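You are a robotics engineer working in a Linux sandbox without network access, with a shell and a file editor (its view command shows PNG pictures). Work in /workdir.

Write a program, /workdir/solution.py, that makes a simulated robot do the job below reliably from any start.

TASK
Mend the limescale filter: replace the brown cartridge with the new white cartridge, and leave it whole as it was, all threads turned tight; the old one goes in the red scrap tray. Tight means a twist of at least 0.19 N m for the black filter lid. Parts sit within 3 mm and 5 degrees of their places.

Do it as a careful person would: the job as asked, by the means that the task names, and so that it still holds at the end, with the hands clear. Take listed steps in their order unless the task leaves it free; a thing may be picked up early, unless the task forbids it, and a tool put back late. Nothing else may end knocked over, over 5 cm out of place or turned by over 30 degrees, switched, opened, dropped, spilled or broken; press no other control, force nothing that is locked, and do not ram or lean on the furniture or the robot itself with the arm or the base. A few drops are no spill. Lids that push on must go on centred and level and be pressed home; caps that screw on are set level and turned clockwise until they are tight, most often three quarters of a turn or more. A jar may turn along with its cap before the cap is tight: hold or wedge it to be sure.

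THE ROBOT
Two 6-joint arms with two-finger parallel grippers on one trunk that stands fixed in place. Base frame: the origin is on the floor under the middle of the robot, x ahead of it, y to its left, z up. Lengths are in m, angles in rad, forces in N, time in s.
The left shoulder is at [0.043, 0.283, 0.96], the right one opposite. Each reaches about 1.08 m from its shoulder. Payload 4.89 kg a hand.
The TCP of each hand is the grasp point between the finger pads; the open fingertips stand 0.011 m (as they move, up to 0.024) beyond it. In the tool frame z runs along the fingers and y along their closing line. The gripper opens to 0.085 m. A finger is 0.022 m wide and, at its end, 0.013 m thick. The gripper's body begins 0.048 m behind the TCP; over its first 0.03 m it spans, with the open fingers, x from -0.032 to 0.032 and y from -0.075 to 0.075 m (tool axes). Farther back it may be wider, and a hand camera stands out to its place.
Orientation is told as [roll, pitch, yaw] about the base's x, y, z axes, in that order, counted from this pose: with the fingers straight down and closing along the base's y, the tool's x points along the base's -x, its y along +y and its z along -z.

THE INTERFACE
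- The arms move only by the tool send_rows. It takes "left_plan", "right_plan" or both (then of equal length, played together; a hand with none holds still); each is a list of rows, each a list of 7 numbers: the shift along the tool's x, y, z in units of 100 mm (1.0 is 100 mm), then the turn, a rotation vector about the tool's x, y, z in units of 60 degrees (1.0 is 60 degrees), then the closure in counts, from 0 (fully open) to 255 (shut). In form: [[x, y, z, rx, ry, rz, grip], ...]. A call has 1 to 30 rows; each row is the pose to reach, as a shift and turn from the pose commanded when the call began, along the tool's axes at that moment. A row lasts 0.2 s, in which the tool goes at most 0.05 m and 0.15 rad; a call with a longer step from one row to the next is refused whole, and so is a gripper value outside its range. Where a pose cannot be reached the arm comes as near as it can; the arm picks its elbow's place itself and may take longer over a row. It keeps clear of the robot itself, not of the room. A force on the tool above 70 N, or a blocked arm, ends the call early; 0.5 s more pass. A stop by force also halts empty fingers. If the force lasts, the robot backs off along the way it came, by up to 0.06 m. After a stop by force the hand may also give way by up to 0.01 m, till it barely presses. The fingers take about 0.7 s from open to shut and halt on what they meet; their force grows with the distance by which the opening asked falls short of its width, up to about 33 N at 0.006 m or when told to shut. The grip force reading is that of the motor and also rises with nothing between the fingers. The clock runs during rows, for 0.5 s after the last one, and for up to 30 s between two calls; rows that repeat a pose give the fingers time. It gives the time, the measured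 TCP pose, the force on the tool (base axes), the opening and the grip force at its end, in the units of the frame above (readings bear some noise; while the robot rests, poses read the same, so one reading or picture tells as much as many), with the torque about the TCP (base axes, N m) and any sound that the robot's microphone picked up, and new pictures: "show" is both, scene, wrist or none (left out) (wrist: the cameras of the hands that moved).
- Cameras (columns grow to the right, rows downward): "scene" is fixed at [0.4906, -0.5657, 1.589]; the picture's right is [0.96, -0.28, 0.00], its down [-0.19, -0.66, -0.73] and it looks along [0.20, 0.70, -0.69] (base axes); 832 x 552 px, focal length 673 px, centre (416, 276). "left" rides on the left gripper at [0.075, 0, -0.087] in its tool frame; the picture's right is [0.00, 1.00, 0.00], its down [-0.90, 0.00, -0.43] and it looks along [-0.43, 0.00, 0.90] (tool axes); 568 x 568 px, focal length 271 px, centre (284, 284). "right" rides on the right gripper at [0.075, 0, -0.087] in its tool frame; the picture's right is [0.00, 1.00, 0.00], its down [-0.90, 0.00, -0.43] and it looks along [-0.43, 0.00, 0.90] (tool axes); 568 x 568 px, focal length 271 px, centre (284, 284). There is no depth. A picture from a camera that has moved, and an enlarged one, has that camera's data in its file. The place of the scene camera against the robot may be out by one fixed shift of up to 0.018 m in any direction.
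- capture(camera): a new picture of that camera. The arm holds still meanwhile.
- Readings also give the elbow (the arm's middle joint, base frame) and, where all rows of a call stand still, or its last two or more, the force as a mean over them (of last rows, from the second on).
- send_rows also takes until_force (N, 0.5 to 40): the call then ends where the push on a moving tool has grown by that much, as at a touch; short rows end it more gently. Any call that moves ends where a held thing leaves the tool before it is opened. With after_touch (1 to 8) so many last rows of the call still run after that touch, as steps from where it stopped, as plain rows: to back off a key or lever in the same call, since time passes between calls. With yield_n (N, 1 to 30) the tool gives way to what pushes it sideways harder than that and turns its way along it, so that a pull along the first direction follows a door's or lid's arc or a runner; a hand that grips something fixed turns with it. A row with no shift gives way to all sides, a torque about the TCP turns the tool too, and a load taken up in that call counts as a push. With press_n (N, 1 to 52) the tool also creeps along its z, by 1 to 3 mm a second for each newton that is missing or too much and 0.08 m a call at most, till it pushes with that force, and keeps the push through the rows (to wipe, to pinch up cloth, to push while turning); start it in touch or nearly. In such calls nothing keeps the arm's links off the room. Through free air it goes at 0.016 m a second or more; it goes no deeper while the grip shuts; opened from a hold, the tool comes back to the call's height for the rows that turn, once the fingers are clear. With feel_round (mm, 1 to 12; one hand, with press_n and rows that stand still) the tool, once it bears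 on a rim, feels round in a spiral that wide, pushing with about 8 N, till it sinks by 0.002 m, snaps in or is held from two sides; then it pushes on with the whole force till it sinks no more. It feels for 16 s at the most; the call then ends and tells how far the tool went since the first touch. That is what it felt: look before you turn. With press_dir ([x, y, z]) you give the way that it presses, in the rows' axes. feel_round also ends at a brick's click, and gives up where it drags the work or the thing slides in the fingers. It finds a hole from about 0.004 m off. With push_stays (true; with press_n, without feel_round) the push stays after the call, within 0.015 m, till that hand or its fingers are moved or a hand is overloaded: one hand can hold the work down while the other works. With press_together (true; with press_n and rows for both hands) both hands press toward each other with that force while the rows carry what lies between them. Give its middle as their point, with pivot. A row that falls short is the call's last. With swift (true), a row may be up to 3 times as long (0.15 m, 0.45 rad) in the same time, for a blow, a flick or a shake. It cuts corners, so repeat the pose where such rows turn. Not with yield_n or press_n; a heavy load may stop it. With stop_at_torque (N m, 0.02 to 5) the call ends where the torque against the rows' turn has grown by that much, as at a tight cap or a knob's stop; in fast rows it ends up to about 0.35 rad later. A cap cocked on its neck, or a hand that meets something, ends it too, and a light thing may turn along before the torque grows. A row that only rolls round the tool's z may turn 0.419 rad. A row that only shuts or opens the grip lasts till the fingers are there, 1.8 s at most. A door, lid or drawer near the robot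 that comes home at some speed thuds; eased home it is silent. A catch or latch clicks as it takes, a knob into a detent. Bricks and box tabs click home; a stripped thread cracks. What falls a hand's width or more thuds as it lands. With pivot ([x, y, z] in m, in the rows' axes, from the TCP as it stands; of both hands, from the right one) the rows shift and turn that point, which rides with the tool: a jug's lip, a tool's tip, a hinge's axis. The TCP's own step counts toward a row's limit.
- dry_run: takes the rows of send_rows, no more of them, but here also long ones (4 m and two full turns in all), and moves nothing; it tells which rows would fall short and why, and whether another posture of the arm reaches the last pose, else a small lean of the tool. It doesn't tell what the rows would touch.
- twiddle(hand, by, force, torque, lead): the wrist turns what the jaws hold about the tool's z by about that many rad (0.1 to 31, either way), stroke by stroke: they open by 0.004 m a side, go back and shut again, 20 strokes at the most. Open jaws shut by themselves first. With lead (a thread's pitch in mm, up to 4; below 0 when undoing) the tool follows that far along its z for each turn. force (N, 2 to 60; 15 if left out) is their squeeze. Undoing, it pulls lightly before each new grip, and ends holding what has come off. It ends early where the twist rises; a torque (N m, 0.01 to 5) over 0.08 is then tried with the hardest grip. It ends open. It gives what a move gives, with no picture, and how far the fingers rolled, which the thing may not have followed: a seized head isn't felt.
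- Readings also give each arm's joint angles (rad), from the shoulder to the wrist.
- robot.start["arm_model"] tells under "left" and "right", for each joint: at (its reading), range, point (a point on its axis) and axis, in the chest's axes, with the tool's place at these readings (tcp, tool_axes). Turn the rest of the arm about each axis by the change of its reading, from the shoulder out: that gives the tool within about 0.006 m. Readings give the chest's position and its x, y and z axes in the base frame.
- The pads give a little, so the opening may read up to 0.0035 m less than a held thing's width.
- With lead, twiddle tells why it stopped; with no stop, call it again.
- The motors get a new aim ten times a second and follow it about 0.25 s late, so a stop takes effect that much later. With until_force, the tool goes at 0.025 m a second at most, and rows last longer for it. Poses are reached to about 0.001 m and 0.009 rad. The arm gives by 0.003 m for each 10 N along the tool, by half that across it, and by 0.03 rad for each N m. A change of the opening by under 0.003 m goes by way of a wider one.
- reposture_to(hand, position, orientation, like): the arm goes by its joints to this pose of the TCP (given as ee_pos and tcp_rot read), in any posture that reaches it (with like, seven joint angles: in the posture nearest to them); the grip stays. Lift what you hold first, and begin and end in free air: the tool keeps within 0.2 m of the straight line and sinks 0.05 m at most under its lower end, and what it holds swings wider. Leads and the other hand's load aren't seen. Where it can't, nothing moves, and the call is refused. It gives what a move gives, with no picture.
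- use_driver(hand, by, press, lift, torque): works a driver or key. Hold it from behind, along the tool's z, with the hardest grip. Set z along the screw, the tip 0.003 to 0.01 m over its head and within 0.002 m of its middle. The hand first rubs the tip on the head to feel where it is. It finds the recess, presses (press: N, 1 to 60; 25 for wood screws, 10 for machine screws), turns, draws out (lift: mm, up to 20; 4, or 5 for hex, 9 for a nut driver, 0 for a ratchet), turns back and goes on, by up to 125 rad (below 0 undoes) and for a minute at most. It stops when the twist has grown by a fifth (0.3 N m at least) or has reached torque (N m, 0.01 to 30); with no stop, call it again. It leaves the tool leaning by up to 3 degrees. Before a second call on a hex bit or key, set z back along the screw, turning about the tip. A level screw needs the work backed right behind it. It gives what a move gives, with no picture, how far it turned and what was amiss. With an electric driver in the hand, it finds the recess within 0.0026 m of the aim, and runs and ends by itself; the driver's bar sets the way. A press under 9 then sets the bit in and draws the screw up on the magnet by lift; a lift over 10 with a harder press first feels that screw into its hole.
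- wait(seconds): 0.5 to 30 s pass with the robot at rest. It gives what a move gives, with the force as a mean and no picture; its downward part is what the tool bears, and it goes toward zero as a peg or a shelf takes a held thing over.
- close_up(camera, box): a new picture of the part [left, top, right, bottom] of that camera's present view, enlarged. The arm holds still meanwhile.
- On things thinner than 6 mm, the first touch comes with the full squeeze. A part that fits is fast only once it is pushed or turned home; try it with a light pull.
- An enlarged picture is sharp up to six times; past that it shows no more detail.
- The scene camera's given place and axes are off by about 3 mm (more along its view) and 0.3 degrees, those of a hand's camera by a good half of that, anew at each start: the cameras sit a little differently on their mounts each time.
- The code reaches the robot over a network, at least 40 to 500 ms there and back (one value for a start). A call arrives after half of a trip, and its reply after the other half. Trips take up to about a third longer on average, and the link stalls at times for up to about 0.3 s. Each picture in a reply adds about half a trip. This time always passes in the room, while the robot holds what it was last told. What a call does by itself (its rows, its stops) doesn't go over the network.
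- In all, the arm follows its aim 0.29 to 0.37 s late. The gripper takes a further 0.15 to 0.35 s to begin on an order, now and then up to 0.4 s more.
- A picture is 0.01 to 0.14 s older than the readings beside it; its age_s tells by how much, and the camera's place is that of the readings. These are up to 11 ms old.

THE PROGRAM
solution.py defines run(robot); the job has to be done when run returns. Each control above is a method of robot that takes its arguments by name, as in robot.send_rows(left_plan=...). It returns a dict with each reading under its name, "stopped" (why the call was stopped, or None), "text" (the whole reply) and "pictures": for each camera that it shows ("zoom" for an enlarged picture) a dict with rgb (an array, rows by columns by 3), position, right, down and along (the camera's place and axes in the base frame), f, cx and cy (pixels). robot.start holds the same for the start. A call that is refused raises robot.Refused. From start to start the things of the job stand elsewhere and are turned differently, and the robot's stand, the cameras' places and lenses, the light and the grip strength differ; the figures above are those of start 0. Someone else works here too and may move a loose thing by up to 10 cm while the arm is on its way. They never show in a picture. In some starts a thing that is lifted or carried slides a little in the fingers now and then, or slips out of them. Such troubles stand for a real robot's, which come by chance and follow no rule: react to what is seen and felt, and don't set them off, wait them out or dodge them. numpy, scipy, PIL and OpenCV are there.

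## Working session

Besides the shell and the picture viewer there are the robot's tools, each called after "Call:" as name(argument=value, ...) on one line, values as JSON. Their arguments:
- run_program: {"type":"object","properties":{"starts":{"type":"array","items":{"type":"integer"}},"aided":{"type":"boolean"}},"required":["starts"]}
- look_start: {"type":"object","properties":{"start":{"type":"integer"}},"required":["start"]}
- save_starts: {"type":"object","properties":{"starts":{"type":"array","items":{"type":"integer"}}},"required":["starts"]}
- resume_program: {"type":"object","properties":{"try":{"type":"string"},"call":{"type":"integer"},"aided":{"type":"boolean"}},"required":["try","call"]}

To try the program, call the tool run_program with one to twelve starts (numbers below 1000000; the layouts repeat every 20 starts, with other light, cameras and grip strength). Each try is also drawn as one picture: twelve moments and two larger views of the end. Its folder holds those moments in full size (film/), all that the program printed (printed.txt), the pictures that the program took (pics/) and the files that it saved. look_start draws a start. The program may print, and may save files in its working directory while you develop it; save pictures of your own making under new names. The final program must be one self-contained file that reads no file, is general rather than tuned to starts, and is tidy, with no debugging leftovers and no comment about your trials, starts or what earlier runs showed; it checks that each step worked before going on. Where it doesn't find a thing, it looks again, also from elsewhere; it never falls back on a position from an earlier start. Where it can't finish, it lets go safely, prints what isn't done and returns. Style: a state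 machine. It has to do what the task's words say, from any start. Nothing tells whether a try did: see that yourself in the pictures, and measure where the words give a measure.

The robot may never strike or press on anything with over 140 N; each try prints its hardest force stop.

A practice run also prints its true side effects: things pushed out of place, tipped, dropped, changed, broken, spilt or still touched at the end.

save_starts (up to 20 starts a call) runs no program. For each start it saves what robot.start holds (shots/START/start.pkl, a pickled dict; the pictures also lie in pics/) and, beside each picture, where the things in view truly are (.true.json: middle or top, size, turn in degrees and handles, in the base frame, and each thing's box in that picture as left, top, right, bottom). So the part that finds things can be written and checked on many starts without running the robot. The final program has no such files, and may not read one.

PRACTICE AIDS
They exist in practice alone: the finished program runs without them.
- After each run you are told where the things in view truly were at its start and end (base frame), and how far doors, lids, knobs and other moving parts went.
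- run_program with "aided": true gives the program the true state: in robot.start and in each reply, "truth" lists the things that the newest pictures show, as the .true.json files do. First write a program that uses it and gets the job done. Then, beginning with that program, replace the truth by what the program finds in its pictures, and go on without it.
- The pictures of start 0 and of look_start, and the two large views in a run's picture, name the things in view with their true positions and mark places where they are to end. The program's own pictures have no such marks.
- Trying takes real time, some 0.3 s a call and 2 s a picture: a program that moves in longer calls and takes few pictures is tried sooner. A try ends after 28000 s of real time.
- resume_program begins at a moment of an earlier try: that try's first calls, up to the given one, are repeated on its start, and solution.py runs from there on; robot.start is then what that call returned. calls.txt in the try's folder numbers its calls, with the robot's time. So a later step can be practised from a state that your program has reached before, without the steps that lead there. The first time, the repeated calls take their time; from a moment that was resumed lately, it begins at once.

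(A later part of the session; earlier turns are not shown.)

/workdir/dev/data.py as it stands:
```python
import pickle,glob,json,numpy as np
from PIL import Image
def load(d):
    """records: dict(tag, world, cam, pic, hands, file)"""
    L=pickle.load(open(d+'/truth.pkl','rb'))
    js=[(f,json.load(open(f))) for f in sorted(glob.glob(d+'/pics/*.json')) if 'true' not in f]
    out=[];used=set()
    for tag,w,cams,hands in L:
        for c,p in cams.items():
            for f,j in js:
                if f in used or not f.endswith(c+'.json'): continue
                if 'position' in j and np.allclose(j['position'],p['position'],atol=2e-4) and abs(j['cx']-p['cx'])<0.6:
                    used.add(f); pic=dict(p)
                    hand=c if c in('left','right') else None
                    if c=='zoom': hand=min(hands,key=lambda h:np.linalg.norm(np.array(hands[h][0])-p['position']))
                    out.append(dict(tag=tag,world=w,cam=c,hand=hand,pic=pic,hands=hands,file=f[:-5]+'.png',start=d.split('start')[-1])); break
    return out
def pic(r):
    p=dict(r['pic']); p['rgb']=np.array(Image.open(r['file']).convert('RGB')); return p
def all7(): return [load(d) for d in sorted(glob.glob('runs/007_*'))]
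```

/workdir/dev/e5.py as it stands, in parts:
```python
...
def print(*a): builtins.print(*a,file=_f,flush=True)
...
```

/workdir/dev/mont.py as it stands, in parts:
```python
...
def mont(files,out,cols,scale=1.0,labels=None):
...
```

```bash
cd /workdir; cat dev/e4.py; echo ------; cat dev/e5.py; echo -----; cat dev/cal2.py; echo ----; cat dev/t1.py dev/t3.py dev/t4.py; ls runs/004_start0 runs/007_start20; head -c 3000 runs/004_start0/printed.txt
```

```text
def run(robot):
    b=B(robot); log=[]
    def T(o):
        tr(o); log.append((o.get('time_s'),o['truth'],{c:p['position'] for c,p in o['pictures'].items()})); pickle.dump(log,open('truth.pkl','wb')); return o
    T(robot.start)
    T(b.go('left',[0.62,0.20,1.17],tool(0,0.2),show='wrist'))
    o=T(b.go('right',[0.62,-0.24,1.17],tool(0,0.2),show='wrist'))
    H=np.array(truth(o,'black filter lid')[0]['centre'][:2]); W=np.array(truth(o,'white cartridge')[0]['centre'])
    h='right'
    for k in range(2):
        R=tool(radial(h,W),0.0)
        o=T(b.go(h,[*W[:2],1.02],R,show='wrist'))
        W2=np.array(truth(o,'white cartridge')[0]['centre'])
        if np.linalg.norm(W2-W)<0.003: break
        print('MOVED',W,W2); W=W2
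    o=T(b.go(h,[*W[:2],W[2]+0.0475+0.002],R,show='wrist'))
    b.setgrip(h,255)
    pts=[[*W[:2],1.045],[0.72,-0.42,1.045],[0.72,-0.15,1.045],[0.72,-0.42,1.045],[*W[:2],1.045],[*W[:2],0.96]]
    for i,p in enumerate(pts):
        o=T(b.go(h,p,show='wrist' ))
        if o['stopped']:
            b.call('wait',seconds=1.5); b.setgrip(h,0); T(b.go(h,[0.62,-0.24,1.17],tool(0,0.2),show='both')); return
    o=T(b.go(h,[*W[:2],0.93],step=0.004,until_force=4,show='wrist'))
    b.setgrip(h,0); T(b.go(h,[*W[:2],1.05],show='wrist'))
------
import builtins
_f=open('log.txt','w')
def print(*a): builtins.print(*a,file=_f,flush=True)
def run(robot):
    b=B(robot); log=[]; world={}
    rng=np.random.default_rng(int(abs(robot.start['left_ee_pos'][0])*1e4))
    def T(o,tag):
        for t in o['truth']:
            if 'centre' in t: world[t['name']]=t
        tr(o); log.append((tag,dict(world),{c:{k:v for k,v in p.items() if k!='rgb'} for c,p in o['pictures'].items()},{h:(b.last[h+'_ee_pos'],b.last[h+'_tcp_rot'],b.last[h+'_grip_width']) for h in SH})); pickle.dump(log,open('truth.pkl','wb')); return o
    def C(n): return np.array(world[n]['centre'])
    def zoom(h,P,tag,r=0.075):
        c=b.last['pictures'][h]; u=proj(c,P); s=c['f']*r/((P-c['position'])@c['along'])
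        try: T(robot.close_up(camera=h,box=[int(max(0,u[0]-s)),int(max(0,u[1]-s)),int(min(567,u[0]+s)),int(min(551,u[1]+s))]),tag+' zoom')
        except robot.Refused as e: print(e)
    SV={'left':[0.66,0.22,1.18],'right':[0.66,-0.24,1.18]}
    def survey():
        for h in SH: b.go(h,SV[h],tool(0,0.3))
        for h in ('left','right','scene'): T(robot.capture(camera=h),'survey')
    def park(h): b.go(h,[0.5,SH[h][1],1.15],tool(0))
    T(robot.start,'start'); survey()
    H=C('black filter lid')[:2]; W=C('white cartridge')
    h=min(SH,key=lambda h:np.linalg.norm(H-SH[h])); g='left' if h=='right' else 'right'; psi=radial(h,H); park(g)
    T(b.go(h,[*H,1.0],tool(psi),show='wrist'),'housing closed'); zoom(h,np.array([*H,0.9]),'housing closed')
    T(b.roll(h,2.62,hold=2,show='wrist'),'housing closed'); zoom(h,np.array([*H,0.9]),'housing closed')
    H=C('black filter lid')[:2]
    T(b.go(h,[*H,0.961],tool(psi-2.62),show='wrist'),'housing closed at')
    for k in range(4):
        b.setgrip(h,255); b.roll(h,-5.236 if k<3 else -3.9,dz=-0.00225)
        if k<3: b.setgrip(h,counts(0.072)); b.roll(h,5.236)
    o=T(b.go(h,[*H,1.012],show='wrist'),'lid held')
    S=np.array([rng.uniform(0.68,0.8),H[1]+(0.15 if h=='left' else -0.15)*rng.uniform(0.7,1.5)])
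    lean=rng.choice([0,0,0.6,0.9])
    b.go(h,[*S,1.02],tool(radial(h,S)+rng.uniform(-.5,.5),lean)); b.setgrip(h,0)
    T(b.go(h,[*(H+(SH[h]-H)*0.02),1.03],tool(psi,0.25),show='wrist'),'housing old'); zoom(h,np.array([*H,0.92]),'housing old')
    b.go(h,[*H,0.962]); b.setgrip(h,255); T(b.go(h,[*H,1.05],show='wrist'),'old held')
    S=np.array([rng.uniform(0.7,0.8),H[1]+rng.uniform(0.06,0.2)])
    b.go(h,[*S,1.05]); b.setgrip(h,0)
    T(b.go(h,[*H,1.03],tool(psi,0.25),show='wrist'),'housing empty')
    park('left'); h='right'; T(b.go(h,[*W[:2],1.02],tool(radial(h,W)),show='wrist'),'white'); W=C('white cartridge')
    if world['white cartridge']['tilt']<5:
        zoom(h,W,'white')
        b.go(h,[*W[:2],W[2]+0.049]); b.setgrip(h,255); b.go(h,[*W[:2],1.045]); a=rng.uniform(0.3,0.8)
        b.go(h,[*(W[:2]*(1-a)+H*a),1.045]); b.setgrip(h,0)
    b.go(h,b.cmd[h][0]+[0,0,0.05]); b.call('wait',seconds=2); survey()
    for n in ('black filter lid','brown cartridge','white cartridge'):
        P=C(n)
        if P[2]<0.8: continue
        h=min(SH,key=lambda h:np.linalg.norm(P[:2]-SH[h])); park('left' if h=='right' else 'right')
        if np.linalg.norm(P[:2]-SH[h])>0.86: continue
        T(b.go(h,[*P[:2],1.02],tool(radial(h,P)),show='wrist'),n); zoom(h,C(n),n)
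        T(b.roll(h,2.0,hold=2,show='wrist'),n); zoom(h,C(n),n)
        b.roll(h,-2.0)
    builtins.print([(n,world[n]['centre'],world[n]['tilt']) for n in ('black filter lid','brown cartridge','white cartridge')])
-----
import sys,time; sys.path.insert(0,'dev')
from ov import *; import vis as V; from mont import mont
np.set_printoptions(precision=1,suppress=True,linewidth=200)
A=all7(); res={}; ims=[]
for R in A:
    rs=[r for r in R if r['tag']=='housing closed zoom']
    H=np.array(rs[0]['world']['limescale filter housing']['centre'][:2]+[0.84])
    vs=[mkview(V,r) for r in rs]; t=time.time()
    P=[V.fit(V.Part(V.CLOSED,H+[0.002,-0.002,0],V.UP),[v],0.004,0.003,rounds=9) for v in vs]; t=time.time()-t
    M=np.vstack([np.c_[np.eye(3)[:,:2],-v.tool] for v in vs]); y=np.concatenate([p.foot-[0,0,0.84] for p in P])
    x=np.linalg.lstsq(M,y,rcond=None)[0]; b=x[2:]
    print(rs[0]['start'],rs[0]['hand'],'err',(x[:2]-H[:2])*1e3,'bias',b*1e3,'res',(M@x-y)*1e3,[round(p.support,2) for p in P],'%.2f'%t)
    H[:2]=x[:2]; hand=rs[0]['hand']
    for r in R:
        if r['hand']!=hand: continue
        w=r['world']; job=None
        if r['tag'].startswith('housing closed'): job=V.CLOSED,H
        if r['tag'].startswith('housing old'): job=V.LOADED,H
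        if r['tag']=='housing empty' and r['start']!='39': job=V.HOUSING,H
        for tg,n,s in(('white','white cartridge',V.CARTRIDGE),('lid held','black filter lid',V.LID),('old held','brown cartridge',V.CARTRIDGE),('black filter lid','black filter lid',V.LID),('white cartridge','white cartridge',V.CARTRIDGE),('brown cartridge','brown cartridge',V.CARTRIDGE)):
            if r['tag'] in(tg,tg+' zoom') and w[n]['tilt']<2 and r['start']!='39': job=s,np.array(w[n]['centre'])-[0,0,w[n]['size'][2]/2]
        if job is None: continue
        v=mkview(V,r,b)
        p=V.fit(V.Part(job[0],job[1]+[0.002,-0.002,0],V.UP),[v],0.004,0.0); q=V.fit(V.Part(job[0],job[1]+[0.002,-0.002,0.002],V.UP),[v],0.004,0.004,rounds=9)
        res.setdefault(r['tag'],[]).append(np.r_[v.tool.T@(p.foot-job[1])*1e3,v.tool.T@(q.foot-job[1])*1e3,p.support*10])
        if r['start']=='28' or r['start']=='33' and 'held' in r['tag']: ims.append(draw(v,[q]))
for k,v in res.items(): print('%-24s'%k,len(v),'mean',np.mean(v,0),'sd',np.std(v,0),'min sup',np.min(v,0)[-1].round(1))
mont(ims[1::2][:9]+ims[-2:],'view/a.png',4,0.72)
----
import sys,time; sys.path.insert(0,'dev')
from ov import *; import vis as V; from mont import mont
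np.set_printoptions(precision=1,suppress=True,linewidth=200)
A=all7(); ims=[]
def rep(parts,w,names,vs):
    o=[]
    for p in parts:
        n=min(names,key=lambda n:np.linalg.norm(p.middle-w[n]['centre']) if n in w else 9); d=np.linalg.norm(p.middle-w[n]['centre'])*1e3
        o.append('%.2f %s'%(p.support,('%s d%.0f t%.0f/%d'%(n[:5],d,np.degrees(p.tilt),w[n]['tilt']) if d<60 else 'FALSE(%.2f,%.2f)'%tuple(p.middle[:2]))+(' br%.2f'%V.brownness(p,vs) if p.shape is V.CARTRIDGE else '')))
    return o
for R in A:
    S=[r for r in R if r['tag']=='survey' and r['hand']]
    vs=[mkview(V,r) for r in S[:2]]; w=S[1]['world']; t=time.time()
    h=V.find_closed_filter(vs); t1=time.time()-t
    tr=V.find_tray(vs,0.84)
    print(R[0]['start'],'H %.2f'%h.support,(h.foot-(w['limescale filter housing']['centre'][:2]+[0.84]))*1e3,'%.1fs'%t1,'tray',(tr.mean(0)-w['red scrap tray']['centre'][:2])*1e3,rep(V.find_cartridges(vs,0.84),w,['white cartridge'],vs))
    vs=[mkview(V,r) for r in S[2:]]; w=R[-1]['world']; t=time.time()
    C=V.find_cartridges(vs,0.84); t1=time.time()-t; L=V.find_lids(vs,0.84,h.foot,0.5); t2=time.time()-t-t1
    print('     C',rep(C,w,['white cartridge','brown cartridge'],vs),[n[:5] for n in ('white cartridge','brown cartridge') if w[n]['centre'][2]>0.8],'%.1fs'%t1)
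    print('     L',rep(L,w,['black filter lid'],vs),'%.1fs'%t2,flush=True)
    ims+=[draw(v,C+L[:2],False)[60:360] for v in vs]
mont(ims[:12],'view/a.png',3,1); mont(ims[12:],'view/b.png',3,1)
import sys,time; sys.path.insert(0,'dev')
from ov import *; import vis as V; from mont import mont
A=all7(); ims=[]
for R in A:
    S=[r for r in R if r['tag']=='survey' and r['hand']][:2]
    vs=[mkview(V,r) for r in S]; w=S[1]['world']; H=np.array(w['limescale filter housing']['centre'][:2]+[0.84])
    places,room=V.free_room(vs,H)
    im=np.mean([np.dstack([V.top_view(v,v.rgb[...,k].copy(),H,0.84,0.45,0.004)[0] for k in range(3)]) for v in vs],0)
    im[room==0,0]+=70; im[room>0.05,1]+=50; im[room>0.07,2]+=90
    ims.append(np.clip(im,0,255).astype(np.uint8)[30:180]); print(R[0]['start'],places[room>0][:,0].min().round(3),end='; ')
mont(ims,'view/a.png',3,2.4)
import sys,time; sys.path.insert(0,'dev')
from ov import *; import vis as V; from mont import mont
np.set_printoptions(precision=1,suppress=True,linewidth=200)
A=all7(); ims=[]
def rep(parts,w,names,vs):
    o=[]
    for p in parts:
        n=min(names,key=lambda n:np.linalg.norm(p.middle-w[n]['centre']) if n in w else 9); d=(p.middle-w[n]['centre'])*1e3
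        o.append('%.2f %s'%(p.support,('%s d%s t%.0f/%d'%(n[:5],d,np.degrees(p.tilt),w[n]['tilt']) if np.linalg.norm(d)<60 else 'FALSE(%.2f,%.2f)'%tuple(p.middle[:2]))+(' br%.2f'%V.brownness(p,vs) if p.shape is V.CARTRIDGE else '')))
    return o

for R in A:
    w=R[-1]['world']
    if sys.argv[1]=='J': rs=[r for r in R if r['tag']=='black filter lid']; G=[rs,rs[:1],rs[1:]] if rs else []; span=0.2
    else: G=[[r for r in R if r['tag']=='survey' and r['hand']][2:]]; span=0.22
    for rs in G:
        vs=[mkview(V,r) for r in rs]; t=time.time()
        L=V.find_lids(vs,0.84,np.array(w['black filter lid']['centre']),span); print(R[0]['start'],len(vs),rep(L,w,['black filter lid'],vs)[:3],'%.1f'%(time.time()-t),flush=True)
runs/004_start0:
calls.txt
film
film.png
pics
printed.txt
solution.py

runs/007_start20:
calls.txt
film
film.png
log.txt
pics
printed.txt
solution.py
truth.pkl
l go [0.5, 0.42, 1.15] | t 2.3 rt 3 [0.5013, 0.4198, 1.1497] [0.001, 0.0, 0.0] F [0.2, 0.1, -0.1] M [0.02, 0.01, 0.02] w 0.0851 0.0 q4,7 [1.707, -0.309] stop None
r go [0.782, 0.0, 1.02] | t 5.5 rt 6 [0.7796, -0.0003, 1.0194] [-0.003, 0.0, 0.363] F [-0.1, -0.3, -0.8] M [-0.02, -0.03, 0.01] w 0.0851 0.0 q4,7 [0.583, 0.005] stop None
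r roll 2.62 | t 7.9 rt 9 [0.7811, 0.0001, 1.0197] [-0.002, -0.002, -2.257] F [0.2, 0.4, -0.4] M [0.03, -0.01, 0.02] w 0.0851 0.0 q4,7 [0.567, 2.621] stop None
r go [0.782, 0.0, 0.962] | t 9.5 rt 12 [0.7817, 0.0, 0.9609] [-0.002, 0.0, -2.253] F [0.0, 0.3, -0.1] M [0.02, -0.03, 0.0] w 0.0851 0.0 q4,7 [0.723, 2.62] stop None
r grip 255 | t 11.9 rt 16 [0.7817, -0.0001, 0.9612] [0.0, 0.0, -2.253] F [0.23, 0.15, 0.02] M [0.03, 0.01, 0.02] w 0.0537 32.7 q4,7 [0.723, 2.62] stop None
r roll -5.24 | t 16.1 rt 29 [0.782, 0.0001, 0.9633] [0.0, 0.0, 2.988] F [3.23, 0.21, -2.81] M [-0.03, 0.01, -0.03] w 0.0537 32.3 q4,7 [0.721, -2.623] stop None
     T [('housing', [0.782, 0.0, 0.887], -74.0, 0), ('white', [0.634, -0.209, 0.887], -177.0, 0), ('lid', [0.782, 0.0, 0.944], -134.0, 0)]
r grip 39 | t 18.4 rt 33 [0.782, 0.0001, 0.9633] [0.0, 0.0, 2.99] F [-0.18, 0.0, -0.1] M [0.01, 0.03, 0.02] w 0.0716 0.0 q4,7 [0.719, -2.625] stop None
r roll 5.24 | t 22.2 rt 37 [0.7815, 0.0001, 0.964] [-0.002, 0.0, -2.255] F [-0.3, -0.1, 0.2] M [0.01, 0.0, 0.03] w 0.0716 0.0 q4,7 [0.719, 2.62] stop None
r grip 255 | t 24.5 rt 40 [0.7818, -0.0001, 0.9643] [0.0, 0.002, -2.253] F [2.05, 0.0, 0.11] M [0.03, 0.02, -0.02] w 0.0536 32.7 q4,7 [0.721, 2.618] stop None
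r roll -5.24 | t 28.7 rt 52 [0.7818, -0.0, 0.9666] [0.0, 0.002, 2.988] F [2.28, 3.05, -2.73] M [-0.05, 0.02, 0.0] w 0.0536 32.8 q4,7 [0.717, -2.621] stop None
     T [('housing', [0.782, 0.0, 0.887], -74.0, 0), ('white', [0.634, -0.209, 0.887], -177.0, 0), ('lid', [0.782, 0.0, 0.946], 166.0, 0)]
r grip 39 | t 30.6 rt 56 [0.7819, -0.0, 0.9666] [0.0, 0.0, 2.989] F [0.03, 0.06, -0.02] M [0.02, -0.03, -0.01] w 0.0717 0.0 q4,7 [0.714, -2.623] stop None
r roll 5.24 | t 34.4 rt 61 [0.7811, -0.0009, 0.9664] [-0.003, 0.0, -2.253] F [1.0, -0.2, 0.2] M [-0.02, -0.03, -0.01] w 0.0721 0.1 q4,7 [0.717, 2.618] stop None
r grip 255 | t 36.7 rt 65 [0.7811, -0.0009, 0.9666] [-0.003, 0.0, -2.253] F [-0.07, -0.07, 0.03] M [-0.02, 0.04, 0.04] w 0.0536 32.8 q4,7 [0.717, 2.618] stop None
r roll -5.24 | t 40.9 rt 79 [0.7809, 0.0001, 0.9688] [-0.003, 0.0, 2.984] F [-0.78, -0.1, -0.73] M [0.02, 0.02, 0.01] w 0.0536 32.8 q4,7 [0.717, -2.62] stop None
     T [('housing', [0.782, 0.0, 0.887], -74.0, 0), ('white', [0.634, -0.209, 0.887], -177.0, 0), ('lid', [0.782, 0.0, 0.948], 106.0, 0)]
r go [0.782, -0.0, 0.9745] | t 43.4 rt 86 [0.7809, 0.0001, 0.9688] [-0.003, -0.002, 2.984] F [-3.67, -0.17, -13.31] M [0.05, -0.07, 0.0] w 0.0536 32.9 q4,7 [0.716, -2.62] stop None
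     T [('housing', [0.782, 0.0, 0.887], -74.0, 0), ('white', [0.634, -0.209, 0.887], -177.0, 0), ('lid', [0.782, 0.0, 0.948], 106.0, 0)]
r go [0.782, -0.0, 0.9695]
```

View /workdir/start0/pics/000_scene.png

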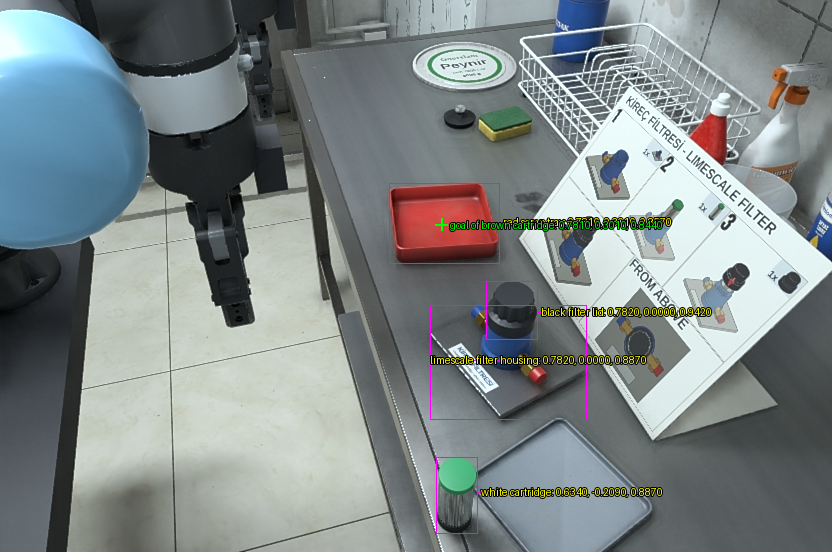

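```bash
cd /workdir; tail -c +3000 runs/004_start0/printed.txt | sed -e 's/rt [0-9]* //' -e 's/q4,7 \[[^]]*\]//' | cut -c1-215 | head -120
```

```text
] | t 44.7 [0.7809, 0.0001, 0.9688] [-0.003, -0.002, 2.986] F [-4.0, 0.2, -4.4] M [0.02, 0.03, 0.01] w 0.0536 32.4  stop None
r grip 39 | t 47.1 [0.7809, 0.0001, 0.9689] [-0.003, -0.002, 2.984] F [-0.12, -0.1, -0.18] M [0.0, 0.02, 0.0] w 0.0716 0.1  stop None
r roll 5.24 | t 51.0 [0.7813, 0.0005, 0.9696] [-0.004, -0.002, -2.253] F [-0.2, 0.7, -0.4] M [0.0, 0.0, -0.03] w 0.0721 0.1  stop None
r grip 255 | t 53.2 [0.7817, -0.0, 0.9699] [0.0, 0.0, -2.251] F [2.33, -0.27, 1.35] M [-0.02, 0.02, 0.03] w 0.0537 32.2  stop None
r roll -5.24 | t 57.4 [0.7821, 0.0003, 0.9712] [0.0, -0.004, 2.983] F [-0.26, -0.17, 0.15] M [0.04, 0.0, 0.02] w 0.0537 32.9  stop None
     T [('housing', [0.782, 0.0, 0.887], -74.0, 0), ('white', [0.634, -0.209, 0.887], -177.0, 0), ('lid', [0.782, 0.0, 0.95], 46.0, 0)]
r go [0.782, -0.0, 0.977] | t 59.9 [0.7814, 0.0003, 0.9768] [0.0, -0.004, 2.983] F [-0.1, 0.08, -0.53] M [-0.02, -0.02, -0.03] w 0.0537 32.5  stop None
     T [('housing', [0.782, 0.0, 0.887], -74.0, 0), ('white', [0.634, -0.209, 0.887], -177.0, 0), ('lid', [0.782, 0.0, 0.955], 46.0, 0)]
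r go [0.782, 0.0, 1.02] | t 62.8 [0.7818, 0.0016, 1.0196] [0.0, -0.004, 2.983] F [-0.3, -0.2, -0.6] M [-0.01, -0.02, 0.01] w 0.0537 32.6  stop None
r roll 2.62 | t 65.3 [0.7817, -0.0004, 1.0192] [0.002, 0.002, 0.363] F [0.6, 0.0, -1.5] M [-0.01, 0.01, 0.01] w 0.0537 32.2  stop None
r go [0.74, -0.4, 1.02] | t 68.6 [0.74, -0.3999, 1.0191] [-0.001, 0.004, -0.172] F [0.3, 0.7, -0.3] M [0.03, -0.03, 0.0] w 0.0537 32.1  stop None
r go [0.74, -0.4, 0.9] | t 70.6 [0.7383, -0.4001, 0.8992] [-0.001, 0.002, -0.172] F [-0.1, 0.3, 0.5] M [0.01, -0.04, -0.04] w 0.0537 32.6  stop None
r go [0.74, -0.4, 0.87] | t 72.5 [0.7394, -0.4004, 0.8865] [0.0, 0.002, -0.172] F [0.8, 0.8, 1.8] M [-0.02, -0.02, 0.02] w 0.0537 32.5  stop stopped in row 6 (right hand): the force on the tool changed by as much as
     T [('housing', [0.782, 0.0, 0.887], -74.0, 0), ('white', [0.634, -0.209, 0.887], -177.0, 0), ('lid', [0.739, -0.4, 0.865], -134.0, 0)]
r grip 0 | t 74.2 [0.7394, -0.4004, 0.8865] [0.0, 0.002, -0.172] F [0.12, -0.06, 0.04] M [0.01, -0.01, 0.02] w 0.0849 0.1  stop None
r go [0.74, -0.4, 1.0] | t 76.2 [0.7387, -0.3994, 1.0] [0.0, 0.002, -0.172] F [0.4, 0.3, 0.3] M [-0.01, 0.0, 0.0] w 0.0849 0.1  stop None
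     T [('housing', [0.782, 0.0, 0.887], -74.0, 0), ('white', [0.634, -0.209, 0.887], -177.0, 0), ('lid', [0.739, -0.4, 0.865], -134.0, 0), ('brown', [0.782, 0.0, 0.912], -74.0, 0)]
r go [0.6, -0.4, 1.1] | t 78.7 [0.6008, -0.3999, 1.0991] [-0.003, 0.0, 0.005] F [0.0, 0.1, 0.4] M [-0.02, -0.03, 0.03] w 0.0849 0.0  stop None
l go [0.782, 0.0, 1.03] | t 82.5 [0.7833, -0.0, 1.0289] [0.002, -0.346, -0.363] F [0.3, -0.6, -0.2] M [-0.01, -0.01, 0.0] w 0.0851 0.2  stop None
l go [0.782, 0.0, 0.963] | t 84.2 [0.7845, 0.0004, 0.9631] [0.002, -0.346, -0.363] F [0.1, 0.2, 0.1] M [-0.01, 0.01, 0.03] w 0.0851 0.0  stop None
l grip 255 | t 86.9 [0.7844, 0.0004, 0.9634] [0.002, -0.346, -0.363] F [0.07, 0.0, -0.11] M [0.01, 0.01, -0.01] w 0.041 32.9  stop None
l go [0.782, 0.0, 1.05] | t 89.2 [0.7834, -0.0004, 1.0493] [0.002, -0.346, -0.363] F [-0.4, 0.2, -0.4] M [0.02, -0.02, 0.0] w 0.041 32.5  stop None
     T [('housing', [0.782, 0.0, 0.887], -74.0, 0), ('white', [0.634, -0.209, 0.887], -177.0, 0), ('lid', [0.739, -0.4, 0.865], -134.0, 0), ('brown', [0.781, 0.0, 0.999], -74.0, 1)]
l go [0.781, 0.301, 1.05] | t 92.1 [0.7821, 0.3015, 1.0509] [-0.002, -0.352, 0.023] F [0.2, -0.8, -1.4] M [-0.01, -0.01, -0.01] w 0.0404 31.9  stop None
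l go [0.781, 0.301, 0.96] | t 94.0 [0.7815, 0.301, 0.9596] [-0.002, -0.352, 0.023] F [0.6, 0.7, -0.7] M [-0.01, 0.0, 0.01] w 0.0404 32.3  stop None
l go [0.781, 0.301, 0.93] | t 96.1 [0.7819, 0.3011, 0.9426] [0.0, -0.352, 0.023] F [-0.1, -0.3, 1.2] M [0.02, -0.01, 0.02] w 0.0404 32.6  stop stopped in row 7 (left hand): the force on the tool changed by as much a
     T [('housing', [0.782, 0.0, 0.887], -74.0, 0), ('white', [0.634, -0.209, 0.887], -177.0, 0), ('lid', [0.739, -0.4, 0.865], -134.0, 0), ('brown', [0.78, 0.301, 0.892], -48.0, 1)]
l grip 0 | t 98.2 [0.7825, 0.3014, 0.9426] [-0.002, -0.35, 0.023] F [0.07, -0.08, -0.12] M [-0.01, 0.03, 0.0] w 0.0848 0.0  stop None
l go [0.781, 0.301, 1.05] | t 100.0 [0.7824, 0.2996, 1.0482] [-0.002, -0.35, 0.023] F [-0.8, -0.5, 0.4] M [0.03, 0.01, 0.01] w 0.0848 0.1  stop None
     T [('housing', [0.782, 0.0, 0.887], -74.0, 0), ('white', [0.634, -0.209, 0.887], -177.0, 0), ('lid', [0.739, -0.4, 0.865], -134.0, 0), ('brown', [0.78, 0.301, 0.891], -49.0, 0)]
l go [0.5, 0.42, 1.15] | t 103.0 [0.5019, 0.4194, 1.1488] [-0.002, 0.002, 0.0] F [0.2, -0.4, -0.4] M [0.01, 0.02, -0.01] w 0.0848 0.0  stop None
r go [0.782, 0.0, 1.02] | t 106.4 [0.7804, 0.0014, 1.0181] [0.002, 0.004, 0.37] F [0.9, 0.2, 0.9] M [0.0, -0.02, 0.02] w 0.0849 0.2  stop None
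     T [('housing', [0.782, 0.0, 0.887], -74.0, 0), ('white', [0.634, -0.209, 0.887], -177.0, 0), ('brown', [0.78, 0.301, 0.891], -49.0, 0)]
r go [0.634, -0.209, 1.02] | t 109.5 [0.6326, -0.2093, 1.019] [0.0, 0.005, 0.14] F [0.5, 0.2, 0.9] M [-0.01, -0.01, 0.03] w 0.0849 0.1  stop None
     T [('housing', [0.782, 0.0, 0.887], -74.0, 0), ('white', [0.634, -0.209, 0.887], -177.0, 0), ('lid', [0.739, -0.4, 0.865], -134.0, 0), ('brown', [0.78, 0.301, 0.891], -49.0, 0)]
r go [0.634, -0.209, 0.9375] | t 111.5 [0.6335, -0.2089, 0.9362] [0.0, 0.005, 0.14] F [0.2, -0.3, 0.4] M [0.01, -0.01, 0.03] w 0.0849 0.1  stop None
r grip 255 | t 114.0 [0.6335, -0.2089, 0.9363] [0.0, 0.005, 0.14] F [-0.16, 0.1, 0.09] M [0.02, 0.01, -0.01] w 0.0404 32.6  stop None
r go [0.634, -0.209, 1.045] | t 116.5 [0.6339, -0.2094, 1.0433] [0.0, 0.005, 0.14] F [0.2, 0.1, -0.9] M [-0.03, 0.04, 0.0] w 0.0404 32.4  stop None
     T [('housing', [0.782, 0.0, 0.887], -74.0, 0), ('white', [0.635, -0.209, 0.995], -177.0, 0), ('lid', [0.739, -0.4, 0.865], -134.0, 0), ('brown', [0.78, 0.301, 0.891], -49.0, 0)]
r go [0.782, 0.0, 1.045] | t 119.2 [0.7798, 0.0022, 1.0426] [-0.002, 0.004, 0.367] F [0.2, 0.3, -0.4] M [-0.02, 0.0, 0.01] w 0.0404 32.3  stop None
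     T [('housing', [0.782, 0.0, 0.887], -74.0, 0), ('white', [0.781, 0.002, 0.994], -164.0, 0), ('brown', [0.78, 0.301, 0.891], -49.0, 0)]
r go [0.782, 0.0, 0.95] | t 124.0 [0.7805, 0.0001, 0.9614] [-0.002, 0.002, 0.367] F [-1.0, 0.7, 0.5] M [0.02, -0.03, 0.0] w 0.0404 33.0  stop stopped in row 20 (right hand): the force on the tool changed by as much 
     T [('housing', [0.782, 0.0, 0.887], -74.0, 0), ('white', [0.781, 0.0, 0.913], -164.0, 0), ('brown', [0.78, 0.301, 0.891], -49.0, 0)]
r grip 0 | t 126.1 [0.7805, -0.0, 0.9614] [-0.002, 0.002, 0.374] F [0.14, 0.25, 0.21] M [-0.03, 0.04, 0.03] w 0.0854 0.2  stop None
r go [0.782, 0.0, 1.02] | t 127.7 [0.7817, 0.0001, 1.0199] [-0.002, 0.002, 0.374] F [0.1, 0.0, 0.3] M [0.02, -0.02, 0.03] w 0.0854 0.2  stop None
     T [('housing', [0.782, 0.0, 0.887], -74.0, 0), ('white', [0.781, 0.0, 0.912], -164.0, 0), ('brown', [0.78, 0.301, 0.891], -49.0, 0)]
r go [0.74, -0.4, 1.0] | t 131.0 [0.7415, -0.4, 0.9994] [0.002, 0.0, -0.166] F [-0.5, -0.1, 0.1] M [-0.01, -0.04, 0.0] w 0.0854 0.0  stop None
     T [('housing', [0.782, 0.0, 0.887], -74.0, 0), ('white', [0.781, 0.0, 0.912], -164.0, 0), ('lid', [0.739, -0.4, 0.865], -134.0, 0), ('brown', [0.78, 0.301, 0.891], -49.0, 0)]
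r go [0.739, -0.4, 0.887] | t 133.1 [0.7406, -0.3984, 0.8862] [0.002, 0.0, -0.166] F [0.0, 0.0, -0.6] M [-0.02, 0.0, 0.01] w 0.0854 0.2  stop None
r grip 255 | t 135.3 [0.7406, -0.3985, 0.8864] [0.002, 0.0, -0.166] F [0.16, 0.13, 0.01] M [0.02, 0.02, -0.02] w 0.0535 32.2  stop None
     T [('housing', [0.782, 0.0, 0.887], -74.0, 0), ('white', [0.781, 0.0, 0.912], -164.0, 0), ('lid', [0.739, -0.398, 0.865], -134.0, 0), ('brown', [0.78, 0.301, 0.891], -49.0, 0)]
r go [0.739, -0.4, 1.02] | t 137.4 [0.7415, -0.3998, 1.0203] [0.002, 0.0, -0.166] F [-0.3, 0.2, -0.3] M [0.0, -0.02, 0.01] w 0.0535 32.6  stop None
r go [0.782, 0.0, 1.02] | t 140.7 [0.7808, -0.0007, 1.0199] [0.003, -0.003, 0.37] F [0.6, 0.7, -0.3] M [-0.02, -0.02, -0.02] w 0.0535 32.4  stop None
     T [('housing', [0.782, 0.0, 0.887], -74.0, 0), ('white', [0.781, 0.0, 0.912], -164.0, 0), ('lid', [0.78, -0.001, 0.998], -104.0, 0), ('brown', [0.78, 0.301, 0.891], -49.0, 0)]
r roll -2.62 | t 143.2 [0.7816, 0.0001, 1.0198] [0.002, -0.002, 2.99] F [0.7, 0.3, -0.5] M [-0.05, 0.0, -0.01] w 0.0535 32.5  stop None
r go [0.782, 0.0, 0.95] | t 146.4 [0.7811, 0.0001, 0.9711] [0.001, -0.002, 2.988] F [-0.3, 0.2, 1.8] M [-0.04, 0.04, 0.0] w 0.0535 32.9  stop stopped in row 13 (right hand): the force on the tool changed by as much 
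     T [('housing', [0.782, 0.0, 0.887], -74.0, 0), ('white', [0.781, 0.0, 0.912], -164.0, 0), ('lid', [0.782, 0.0, 0.95], 46.0, 0), ('brown', [0.78, 0.301, 0.891], -49.0, 0)]
r roll 5.24 | t 150.7 [0.7813, -0.0005, 0.9692] [0.002, -0.003, -2.248] F [-1.55, -2.91, 2.38] M [0.03, -0.03, 0.0] w 0.0535 32.4  stop None
     T [('housing', [0.782, 0.0, 0.887], -74.0, 0), ('white', [0.781, 0.0, 0.912], -164.0, 0), ('lid', [0.782, 0.0, 0.948], 106.0, 0), ('brown', [0.78, 0.301, 0.891], -49.0, 0)]
r grip 39 | t 152.9 [0.7813, -0.0005, 0.9692] [0.002, -0.002, -2.25] F [0.36, -0.1, 0.26] M [-0.01, 0.0, -0.01] w 0.0719 0.0  stop None
r roll -5.24 | t 156.7 [0.7818, 0.0005, 0.9678] [-0.002, -0.004, 2.988] F [-0.5, 0.2, 0.1] M [-0.01, 0.0, -0.02] w 0.0719 0.1  stop None
r grip 255 | t 158.9 [0.7818, 0.0, 0.9682] [0.0, -0.004, 2.986] F [-0.14, -0.36, 0.11] M [0.02, -0.02, -0.01] w 0.0535 32.6  stop None
r roll 5.24 | t 163.2 [0.7819, 0.0, 0.966] [0.0, -0.001, -2.248] F [3.93, 0.19, 2.37] M [0.01, 0.05, 0.01] w 0.0535 32.2  stop None
     T [('housing', [0.782, 0.0, 0.887], -74.0, 0), ('white', [0.781, 0.0, 0.912], -164.0, 0), ('lid', [0.782, 0.0, 0.946], 166.0, 0), ('brown', [0.78, 0.301, 0.891], -49.0, 0)]
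r grip 39 | t 165.1 [0.7819, 0.0, 0.966] [0.0, -0.004, -2.252] F [0.12, 0.08, 0.3] M [-0.01, 0.0, 0.01] w 0.0715 0.0  stop None
r roll -5.24 | t 168.9 [0.7814, 0.0006, 0.9649] [0.002, -0.002, 2.99] F [-0.5, 0.2, -0.1] M [0.02, 0.04, 0.0] w 0.0715 0.0  stop None
r grip 255 | t 171.1 [0.7815, 0.0002, 0.9652] [0.004, -0.002, 2.988] F [-0.94, -1.93, 0.42] M [0.03, -0.02, 0.02] w 0.0536 32.2  stop None
r roll 5.24 | t 175.3 [0.7815, -0.0003, 0.963] [0.005, -0.003, -2.248] F [-1.37, -2.97, 2.17] M [0.0, 0.0, 0.07] w 0.0536 32.5  stop None
     T [('housing', [0.782, 0.0, 0.887], -74.0, 0), ('white', [0.781, 0.0, 0.912], -164.0, 0), ('lid', [0.782, 0.0, 0.943], -134.0, 0), ('brown', [0.78, 0.301, 0.891], -49.0, 0)]
r grip 39 | t 176.8 [0.7817, 0.0004, 0.962] [0.002, 0.005, -2.248] F [-0.23, -0.59, 0.45] M [0.03, -0.01, 0.02] w 0.072 0.0  stop None
r roll -5.24 | t 180.6 [0.7814, 0.0006, 0.963] [0.001, 0.002, 2.994] F [0.2, -0.7, 0.2] M [0.0, 0.0, 0.0] w 0.072 0.0  stop None
r grip 255 | t 182.9 [0.7813, 0.0002, 0.963] [0.003, 0.002, 2.994] F [-0.09, -0.16, 0.27] M [-0.03, 0.0, -0.01] w 0.0536 33.1  stop None
r roll 5.24 | t 186.9 [0.7827, -0.0001, 0.9617] [0.003, 0.0, 0.084] F [0.2, 1.6, 0.3] M [0.0, 0.02, -0.22] w 0.0536 32.2  stop stopped in row 17 (right hand): the torque grew by the amount asked; the commanded pose 
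     T [('housing', [0.782, 0.0, 0.887], -74.0, 0), ('white', [0.781, 0.0, 0.912], -164.0, 0), ('lid', [0.782, 0.0, 0.942], 59.0, 0), ('brown', [0.78, 0.301, 0.891], -49.0, 0)]
r roll 0.03 | t 188.4 [0.7827, -0.0001, 0.9617] [0.004, 0.0, 0.075] F [0.0, 0.02, -0.16] M [-0.03, -0.01, 0.24] w 0.0536 32.2  stop None
     T [('housing', [0.782, 0.0, 0.887], -74.0, 0), ('white', [0.781, 0.0, 0.912], -164.0, 0), ('lid', [0.782, 0.0, 0.942], 59.0, 0), ('brown', [0.78, 0.301, 0.891], -49.0, 0)]
r roll 0.03 | t 189.9 [0.7827, -0.0001, 0.9617] [0.004, 0.0, 0.045] F [0.26, 0.14, -0.1] M [0.0, 0.01, 0.23] w 0.0536 33.0  stop None
     T [('housing', [0.782, 0.0, 0.887], -74.0, 0), ('white', [0.781, 0.0, 0.912], -164.0, 0), ('lid', [0.782, 0.0, 0.942], 57.0, 0), ('brown', [0.78, 0.301, 0.891], -49.0, 0)]
r roll 0.03 | t 191.3 [0.7827, -0.0001, 0.9617] [0.003, 0.0, 0.018] F [0.37, 0.11, 0.07] M [-0.02, -0.02, 0.27] w 0.0536 32.2  stop None
     T [('housing', [0.782, 0.0, 0.887], -74.0, 0), ('white', [0.781, 0.0, 0.912], -164.0, 0), ('lid', [0.782, 0.0, 0.942], 55.0, 0), ('brown', [0.78, 0.301, 0.891], -49.0, 0)]
r roll 0.03 | t 192.8 [0.7827, -0.0002, 0.9617] [0.003, 0.0, -0.009] F [0.16, -0.24, 0.0] M [0.0, -0.03, 0.31] w 0.0536 32.6  stop None
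     T [('housing', [0.782, 0.0, 0.887], -74.0, 0), ('white', [0.781, 0.0, 0.912], -164.0, 0), ('lid', [0.782, 0.0, 0.942], 54.0, 0), ('brown', [0.78, 0.301, 0.891], -49.0, 0)]
r roll 0.03 | t 194.2 [0.7827, -0.0002, 0.9616] [0.004, 0.0, -0.039] F [-0.08, -0.67, 0.13] M [0.03, -0.01, 0.32] w 0.0536 32.9  stop None
     T [('housing', [0.782, 0.0, 0.887], -74.0, 0), ('white', [0.781, 0.0, 0.912], -164.0, 0), ('lid', [0.782, 0.0, 0.942], 52.0, 0), ('brown', [0.78, 0.301, 0.891], -49.0, 0)]
r roll 0.03 | t 195.7 [0.7827, -0.0002, 0.9616] [0.002, 0.0, -0.073] F [-1.48, -1.99, 0.05] M [0.03, 0.0, 0.36] w 0.0536 32.7  stop None
     T [('housing', [0.782, 0.0, 0.887], -74.0, 0), ('white', [0.781, 0.0, 0.912], -164.0, 0), ('lid', [0.782, 0.0, 0.942], 50.0, 0), ('brown', [0.78, 0.301, 0.891], -49.0, 0)]
r roll 0.03 | t 197.1 [0.7826, -0.0002, 0.9616] [0.003, 0.0, -0.099] F [2.68, -0.57, 0.45] M [-0.01, -0.01, 0.34] w 0.0536 33.1  stop None
     T [('housing', [0.782, 0.0, 0.887], -74.0, 0), ('white', [0.781, 0.0, 0.912], -164.0, 0), ('lid', [0.782, 0.0, 0.942], 49.0, 0), ('brown', [0.78, 0.301, 0.891], -49.0, 0)]
r roll 0.03 | t 198.6 [0.7826, -0.0003, 0.9616] [0.004, 0.0, -0.133] F [0.02, -0.33, 0.17] M [0.01, -0.02, 0.34] w 0.0536 32.2  stop None
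     T [('housing', [0.782, 0.0, 0.887], -74.0, 0), ('white', [0.781, 0.0, 0.912], -164.0, 0), ('lid', [0.782, 0.0, 0.942], 47.0, 0), ('brown', [0.78, 0.301, 0.891], -49.0, 0)]
r roll 0.03 | t 200.0 [0.7826, -0.0003, 0.9616] [0.004, 0.0, -0.157] F [3.33, -0.26, 0.23] M [0.02, 0.0, 0.35] w 0.0536 32.6  stop None
     T [('housing', [0.782, 0.0, 0.887], -74.0, 0), ('white', [0.781, 0.0, 0.912], -164.0, 0), ('lid', [0.782, 0.0, 0.942], 45.0, 0), ('brown', [0.78, 0.301, 0.891], -49.0, 0)]
r roll 0.03 | t 201.4 [0.7824, -0.0002, 0.9616] [0.002, -0.002, -0.175] F [2.95, -0.18, 0.08] M [-0.05, -0.02, 0.87] w 0.0536 32.5  stop None
     T [('housing', [0.782, 0.0, 0.887], -74.0, 0), ('white', [0.781, 0.0, 0.912], -164.0, 0), ('lid', [0.782, 0.0, 0.942], 45.0, 0), ('brown', [0.78, 0.301, 0.891], -49.0, 0)]
r grip 0 | t 203.2 [0.7814, 0.0002, 0.9617] [0.003, -0.002, -0.201] F [1.09, -0.21, -0.28] M [0.04, 0.03, -0.03] w 0.0847 0.0  stop None
r go [0.782, 0.0, 1.02] | t 204.8 [0.7818, 0.001, 1.0199] [0.003, -0.002, -0.201] F [0.3, -1.3, -0.2] M [0.04, 0.0, -0.02] w 0.0847 0.0  stop None
     T [('housing', [0.782, 0.0, 0.887], -74.0, 0), ('lid', [0.782, 0.0, 0.942], 45.0, 0), ('brown', [0.78, 0.301, 0.891], -49.0, 0)]
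```

```bash
cd /workdir; python3 - <<'E'
import pickle,glob,json
import numpy as np
for s in range(20):
    d=pickle.load(open(f'shots/{s}/start.pkl','rb')) if glob.glob(f'shots/{s}/start.pkl') else None
    if d is None: print(s,'none'); continue
    if s==0: print(d.keys()); print(d['arm_model']['left']); print(d['text'][:1500])
    T={}
    for f in glob.glob(f'shots/{s}/pics/*.true.json'):
        j=json.load(open(f))
        j=j if isinstance(j,list) else j.get('things',j)
        for t in j:
            if 'centre' in t: T[t['name']]=t
    print(s,d['left_ee_pos'],d['right_ee_pos'],[ (n.split()[0],T[n]['centre'][:2] if 'white' not in n else T[n]['centre'],T[n]['yaw']) for n in ('limescale filter housing','white cartridge','red scrap tray','small grey tray') if n in T])
E
```

```text
dict_keys(['stopped', 'text', 'time_s', 'left_ee_pos', 'left_tcp_rot', 'left_ft_force', 'left_moment', 'left_grip_width', 'left_gripper_force', 'left_joint angles', 'left_elbow', 'right_ee_pos', 'right_tcp_rot', 'right_ft_force', 'right_moment', 'right_grip_width', 'right_gripper_force', 'right_joint angles', 'right_elbow', 'chest position', 'chest axes', 'pictures', 'arm_model'])
{'at': [0.12113, -0.04643, 0.0, 1.53118, 1.48475, 1.5708, 0.12113], 'range': [[-2.96706, 2.96706], [-1.65806, 1.95477], [0.0, 0.0], [0.03491, 2.86234], [-1.15192, 4.76475], [-2.96706, 2.96706], [-3.05433, 3.05433]], 'point': [[0.06, 0.42, 0.0], [0.0433, 0.283, 0.0], [0.0433, 0.283, 0.0], [0.0396, 0.4154, 0.4245], [0.4273, 0.3682, 0.4582], [0.4119, 0.2421, 0.4582], [0.5112, 0.2301, 0.3582]], 'axis': [[0.0, 0.0, -1.0], [0.1209, 0.9927, 0.0], [0.0, 0.0, 0.0], [0.1209, 0.9927, 0.0], [-0.1209, -0.9927, 0.0], [0.9927, -0.1209, 0.0], [0.0001, 0.0001, 1.0]], 'slides': [False, False, False, False, False, False, False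], 'tcp': [0.5112, 0.23, 0.2162], 'tool_axes': [[-1.0, 0.0001, 0.0001], [0.0001, 1.0, -0.0001], [-0.0001, -0.0001, -1.0]]}
time_s: 0.0
left_ee_pos: [0.5113, 0.2299, 1.1761]
left_tcp_rot: [0.001, 0.0, 0.0]
left_ft_force: [-0.4, -0.5, 0.0]
left_moment: [-0.01, 0.0, -0.03]
left_grip_width: 0.0851
left_gripper_force: 0.1
left_joint angles: [0.12, -0.047, 0.0, 1.531, 1.485, 1.571, 0.12]
left_elbow: [0.0404, 0.4142, 1.3849]
right_ee_pos: [0.4532, -0.1412, 1.2146]
right_tcp_rot: [0.0, -0.002, 0.0]
right_ft_force: [0.6, -0.1, -0.1]
right_moment: [0.0, 0.01, 0.0]
right_grip_width: 0.0851
right_gripper_force: 0.0
right_joint angles: [0.335, -0.054, 0.0, 1.44, 1.388, 1.571, 0.335]
right_elbow: [0.0357, -0.4214, 1.3859]
chest position: [0.0001, -0.0, 0.96]
chest axes: [[1.0, 0.0, 0.0], [0.0, 1.0, 0.0], [0.0, 0.0, 1.0]]
0 [0.5113, 0.2299, 1.1761] [0.4532, -0.1412, 1.2146] [('limescale', [0.782, 0.0], -74.0), ('white', [0.634, -0.209, 0.887], -177.0), ('red', [0.781, 0.301], -100.0)]
1 [0.4873, 0.2772, 1.1862] [0.5422, -0.1414, 1.1122] [('limescale', [0.8, 0.045], -77.0), ('white', [0.793, -0.193, 0.891], 9.0), ('small', [0.765, -0.221], -97.0)]
2 [0.5185, 0.2128, 1.1946] [0.4748, -0.2976, 1.136] [('limescale', [0.813, -0.061], -110.0), ('white', [0.733, -0.365, 0.891], -32.0), ('red', [0.793, 0.176], -85.0), ('small', [0.787, -0.358], -101.0)]
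3 [0.5182, 0.2143, 1.2033] [0.4927, -0.2671, 1.15] [('limescale', [0.779, -0.057], -69.0), ('white', [0.799, -0.31, 0.891], -114.0), ('red', [0.767, 0.205], -111.0), ('small', [0.767, -0.317], -125.0)]
4 [0.63, 0.2238, 1.1125] [0.4837, -0.283, 1.1452] [('limescale', [0.873, -0.103], -70.0), ('white', [0.8, -0.461, 0.891], -133.0), ('red', [0.827, 0.121], -99.0)]
5 [0.5302, 0.1824, 1.1126] [0.6045, -0.2275, 1.1394] [('limescale', [0.807, -0.045], -88.0), ('white', [0.733, -0.292, 0.891], 128.0), ('red', [0.792, 0.283], -110.0), ('small', [0.768, -0.264], -87.0)]
6 [0.4954, 0.2626, 1.1698] [0.5049, -0.2437, 1.14] [('limescale', [0.751, -0.005], -141.0), ('white', [0.746, -0.239, 0.891], -52.0), ('red', [0.744, 0.278], -97.0), ('small', [0.752, -0.279], -76.0)]
7 [0.5746, 0.3035, 1.1906] [0.5325, -0.1747, 1.1378] [('limescale', [0.745, 0.019], -129.0), ('white', [0.812, -0.224, 0.891], 149.0), ('red', [0.719, 0.242], -94.0), ('small', [0.764, -0.247], -65.0)]
8 [0.5361, 0.1634, 1.1368] [0.4993, -0.2546, 1.2061] [('limescale', [0.833, -0.037], -65.0), ('white', [0.687, -0.148, 0.887], 74.0), ('red', [0.784, 0.237], -95.0)]
9 [0.6072, 0.2523, 1.1242] [0.505, -0.2431, 1.1804] [('limescale', [0.799, -0.012], -76.0), ('white', [0.717, -0.317, 0.891], -168.0), ('red', [0.752, 0.275], -63.0), ('small', [0.742, -0.285], -76.0)]
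10 [0.4646, 0.0954, 1.1971] [0.5809, -0.3739, 1.1378] [('limescale', [0.79, -0.07], -74.0), ('white', [0.745, -0.42, 0.891], 125.0), ('small', [0.768, -0.37], -97.0)]
11 [0.5265, 0.1923, 1.1927] [0.4979, -0.2573, 1.1627] [('limescale', [0.752, -0.087], -52.0), ('white', [0.764, -0.26, 0.891], 57.0), ('red', [0.756, 0.236], -86.0), ('small', [0.804, -0.313], -90.0)]
12 [0.5205, 0.2077, 1.1124] [0.5069, -0.2398, 1.1982] [('limescale', [0.714, -0.064], -100.0), ('white', [0.749, -0.204, 0.887], -36.0), ('red', [0.753, 0.177], -70.0)]
13 [0.5373, 0.1594, 1.1596] [0.561, -0.2734, 1.1488] [('limescale', [0.817, -0.063], -62.0), ('white', [0.807, -0.328, 0.891], -104.0), ('red', [0.75, 0.229], -77.0), ('small', [0.81, -0.298], -89.0)]
14 [0.541, 0.1464, 1.1266] [0.5101, -0.2323, 1.1982] [('limescale', [0.816, -0.092], -85.0), ('white', [0.785, -0.315, 0.891], -150.0), ('red', [0.882, 0.116], -89.0)]
15 [0.5397, 0.1513, 1.1484] [0.5469, -0.2522, 1.1815] [('limescale', [0.75, -0.029], -46.0), ('white', [0.713, -0.242, 0.891], 49.0), ('red', [0.779, 0.208], -84.0), ('small', [0.762, -0.283], -98.0)]
16 [0.5341, 0.1704, 1.1804] [0.5259, -0.1941, 1.1762] [('limescale', [0.784, 0.005], -103.0), ('white', [0.688, -0.27, 0.891], -11.0), ('red', [0.747, 0.261], -87.0), ('small', [0.713, -0.212], -84.0)]
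17 [0.5192, 0.2117, 1.1365] [0.5371, -0.1604, 1.1724] [('limescale', [0.747, 0.024], -35.0), ('white', [0.835, -0.254, 0.891], -21.0), ('red', [0.81, 0.275], -80.0), ('small', [0.778, -0.256], -87.0)]
18 [0.5912, 0.2871, 1.1377] [0.536, -0.1638, 1.1834] [('limescale', [0.823, 0.053], -42.0), ('white', [0.821, -0.196, 0.891], -42.0), ('red', [0.811, 0.301], -69.0), ('small', [0.782, -0.221], -98.0)]
19 [0.5147, 0.2221, 1.1663] [0.5263, -0.3374, 1.2054] [('limescale', [0.841, -0.059], -53.0), ('white', [0.809, -0.328, 0.891], -41.0), ('red', [0.79, 0.189], -113.0)]
```

```bash
cd /workdir; python3 - <<'E'
import sys; sys.path.insert(0,'dev')
from data import *; from mont import mont
A=all7()
R=A[2]
print([(r['tag'],r['cam']) for r in R])
sel=[r for r in R if 'zoom' not in r['tag'] and r['hand']][2:14]
print([r['tag'] for r in sel])
mont([r['file'] for r in sel],'view/a.png',4,0.7)
E
```

```text
[('start', 'scene'), ('start', 'right'), ('start', 'left'), ('survey', 'left'), ('survey', 'right'), ('survey', 'scene'), ('housing closed', 'right'), ('housing closed zoom', 'zoom'), ('housing closed', 'right'), ('housing closed zoom', 'zoom'), ('housing closed at', 'right'), ('lid held', 'right'), ('housing old', 'right'), ('housing old zoom', 'zoom'), ('old held', 'right'), ('housing empty', 'right'), ('white', 'right'), ('white zoom', 'zoom'), ('survey', 'left'), ('survey', 'right'), ('survey', 'scene'), ('black filter lid', 'right'), ('black filter lid zoom', 'zoom'), ('black filter lid', 'right'), ('black filter lid zoom', 'zoom'), ('white cartridge', 'right'), ('white cartridge zoom', 'zoom'), ('white cartridge', 'right'), ('white cartridge zoom', 'zoom')]
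['survey', 'survey', 'housing closed', 'housing closed', 'housing closed at', 'lid held', 'housing old', 'old held', 'housing empty', 'white', 'survey', 'survey']
```

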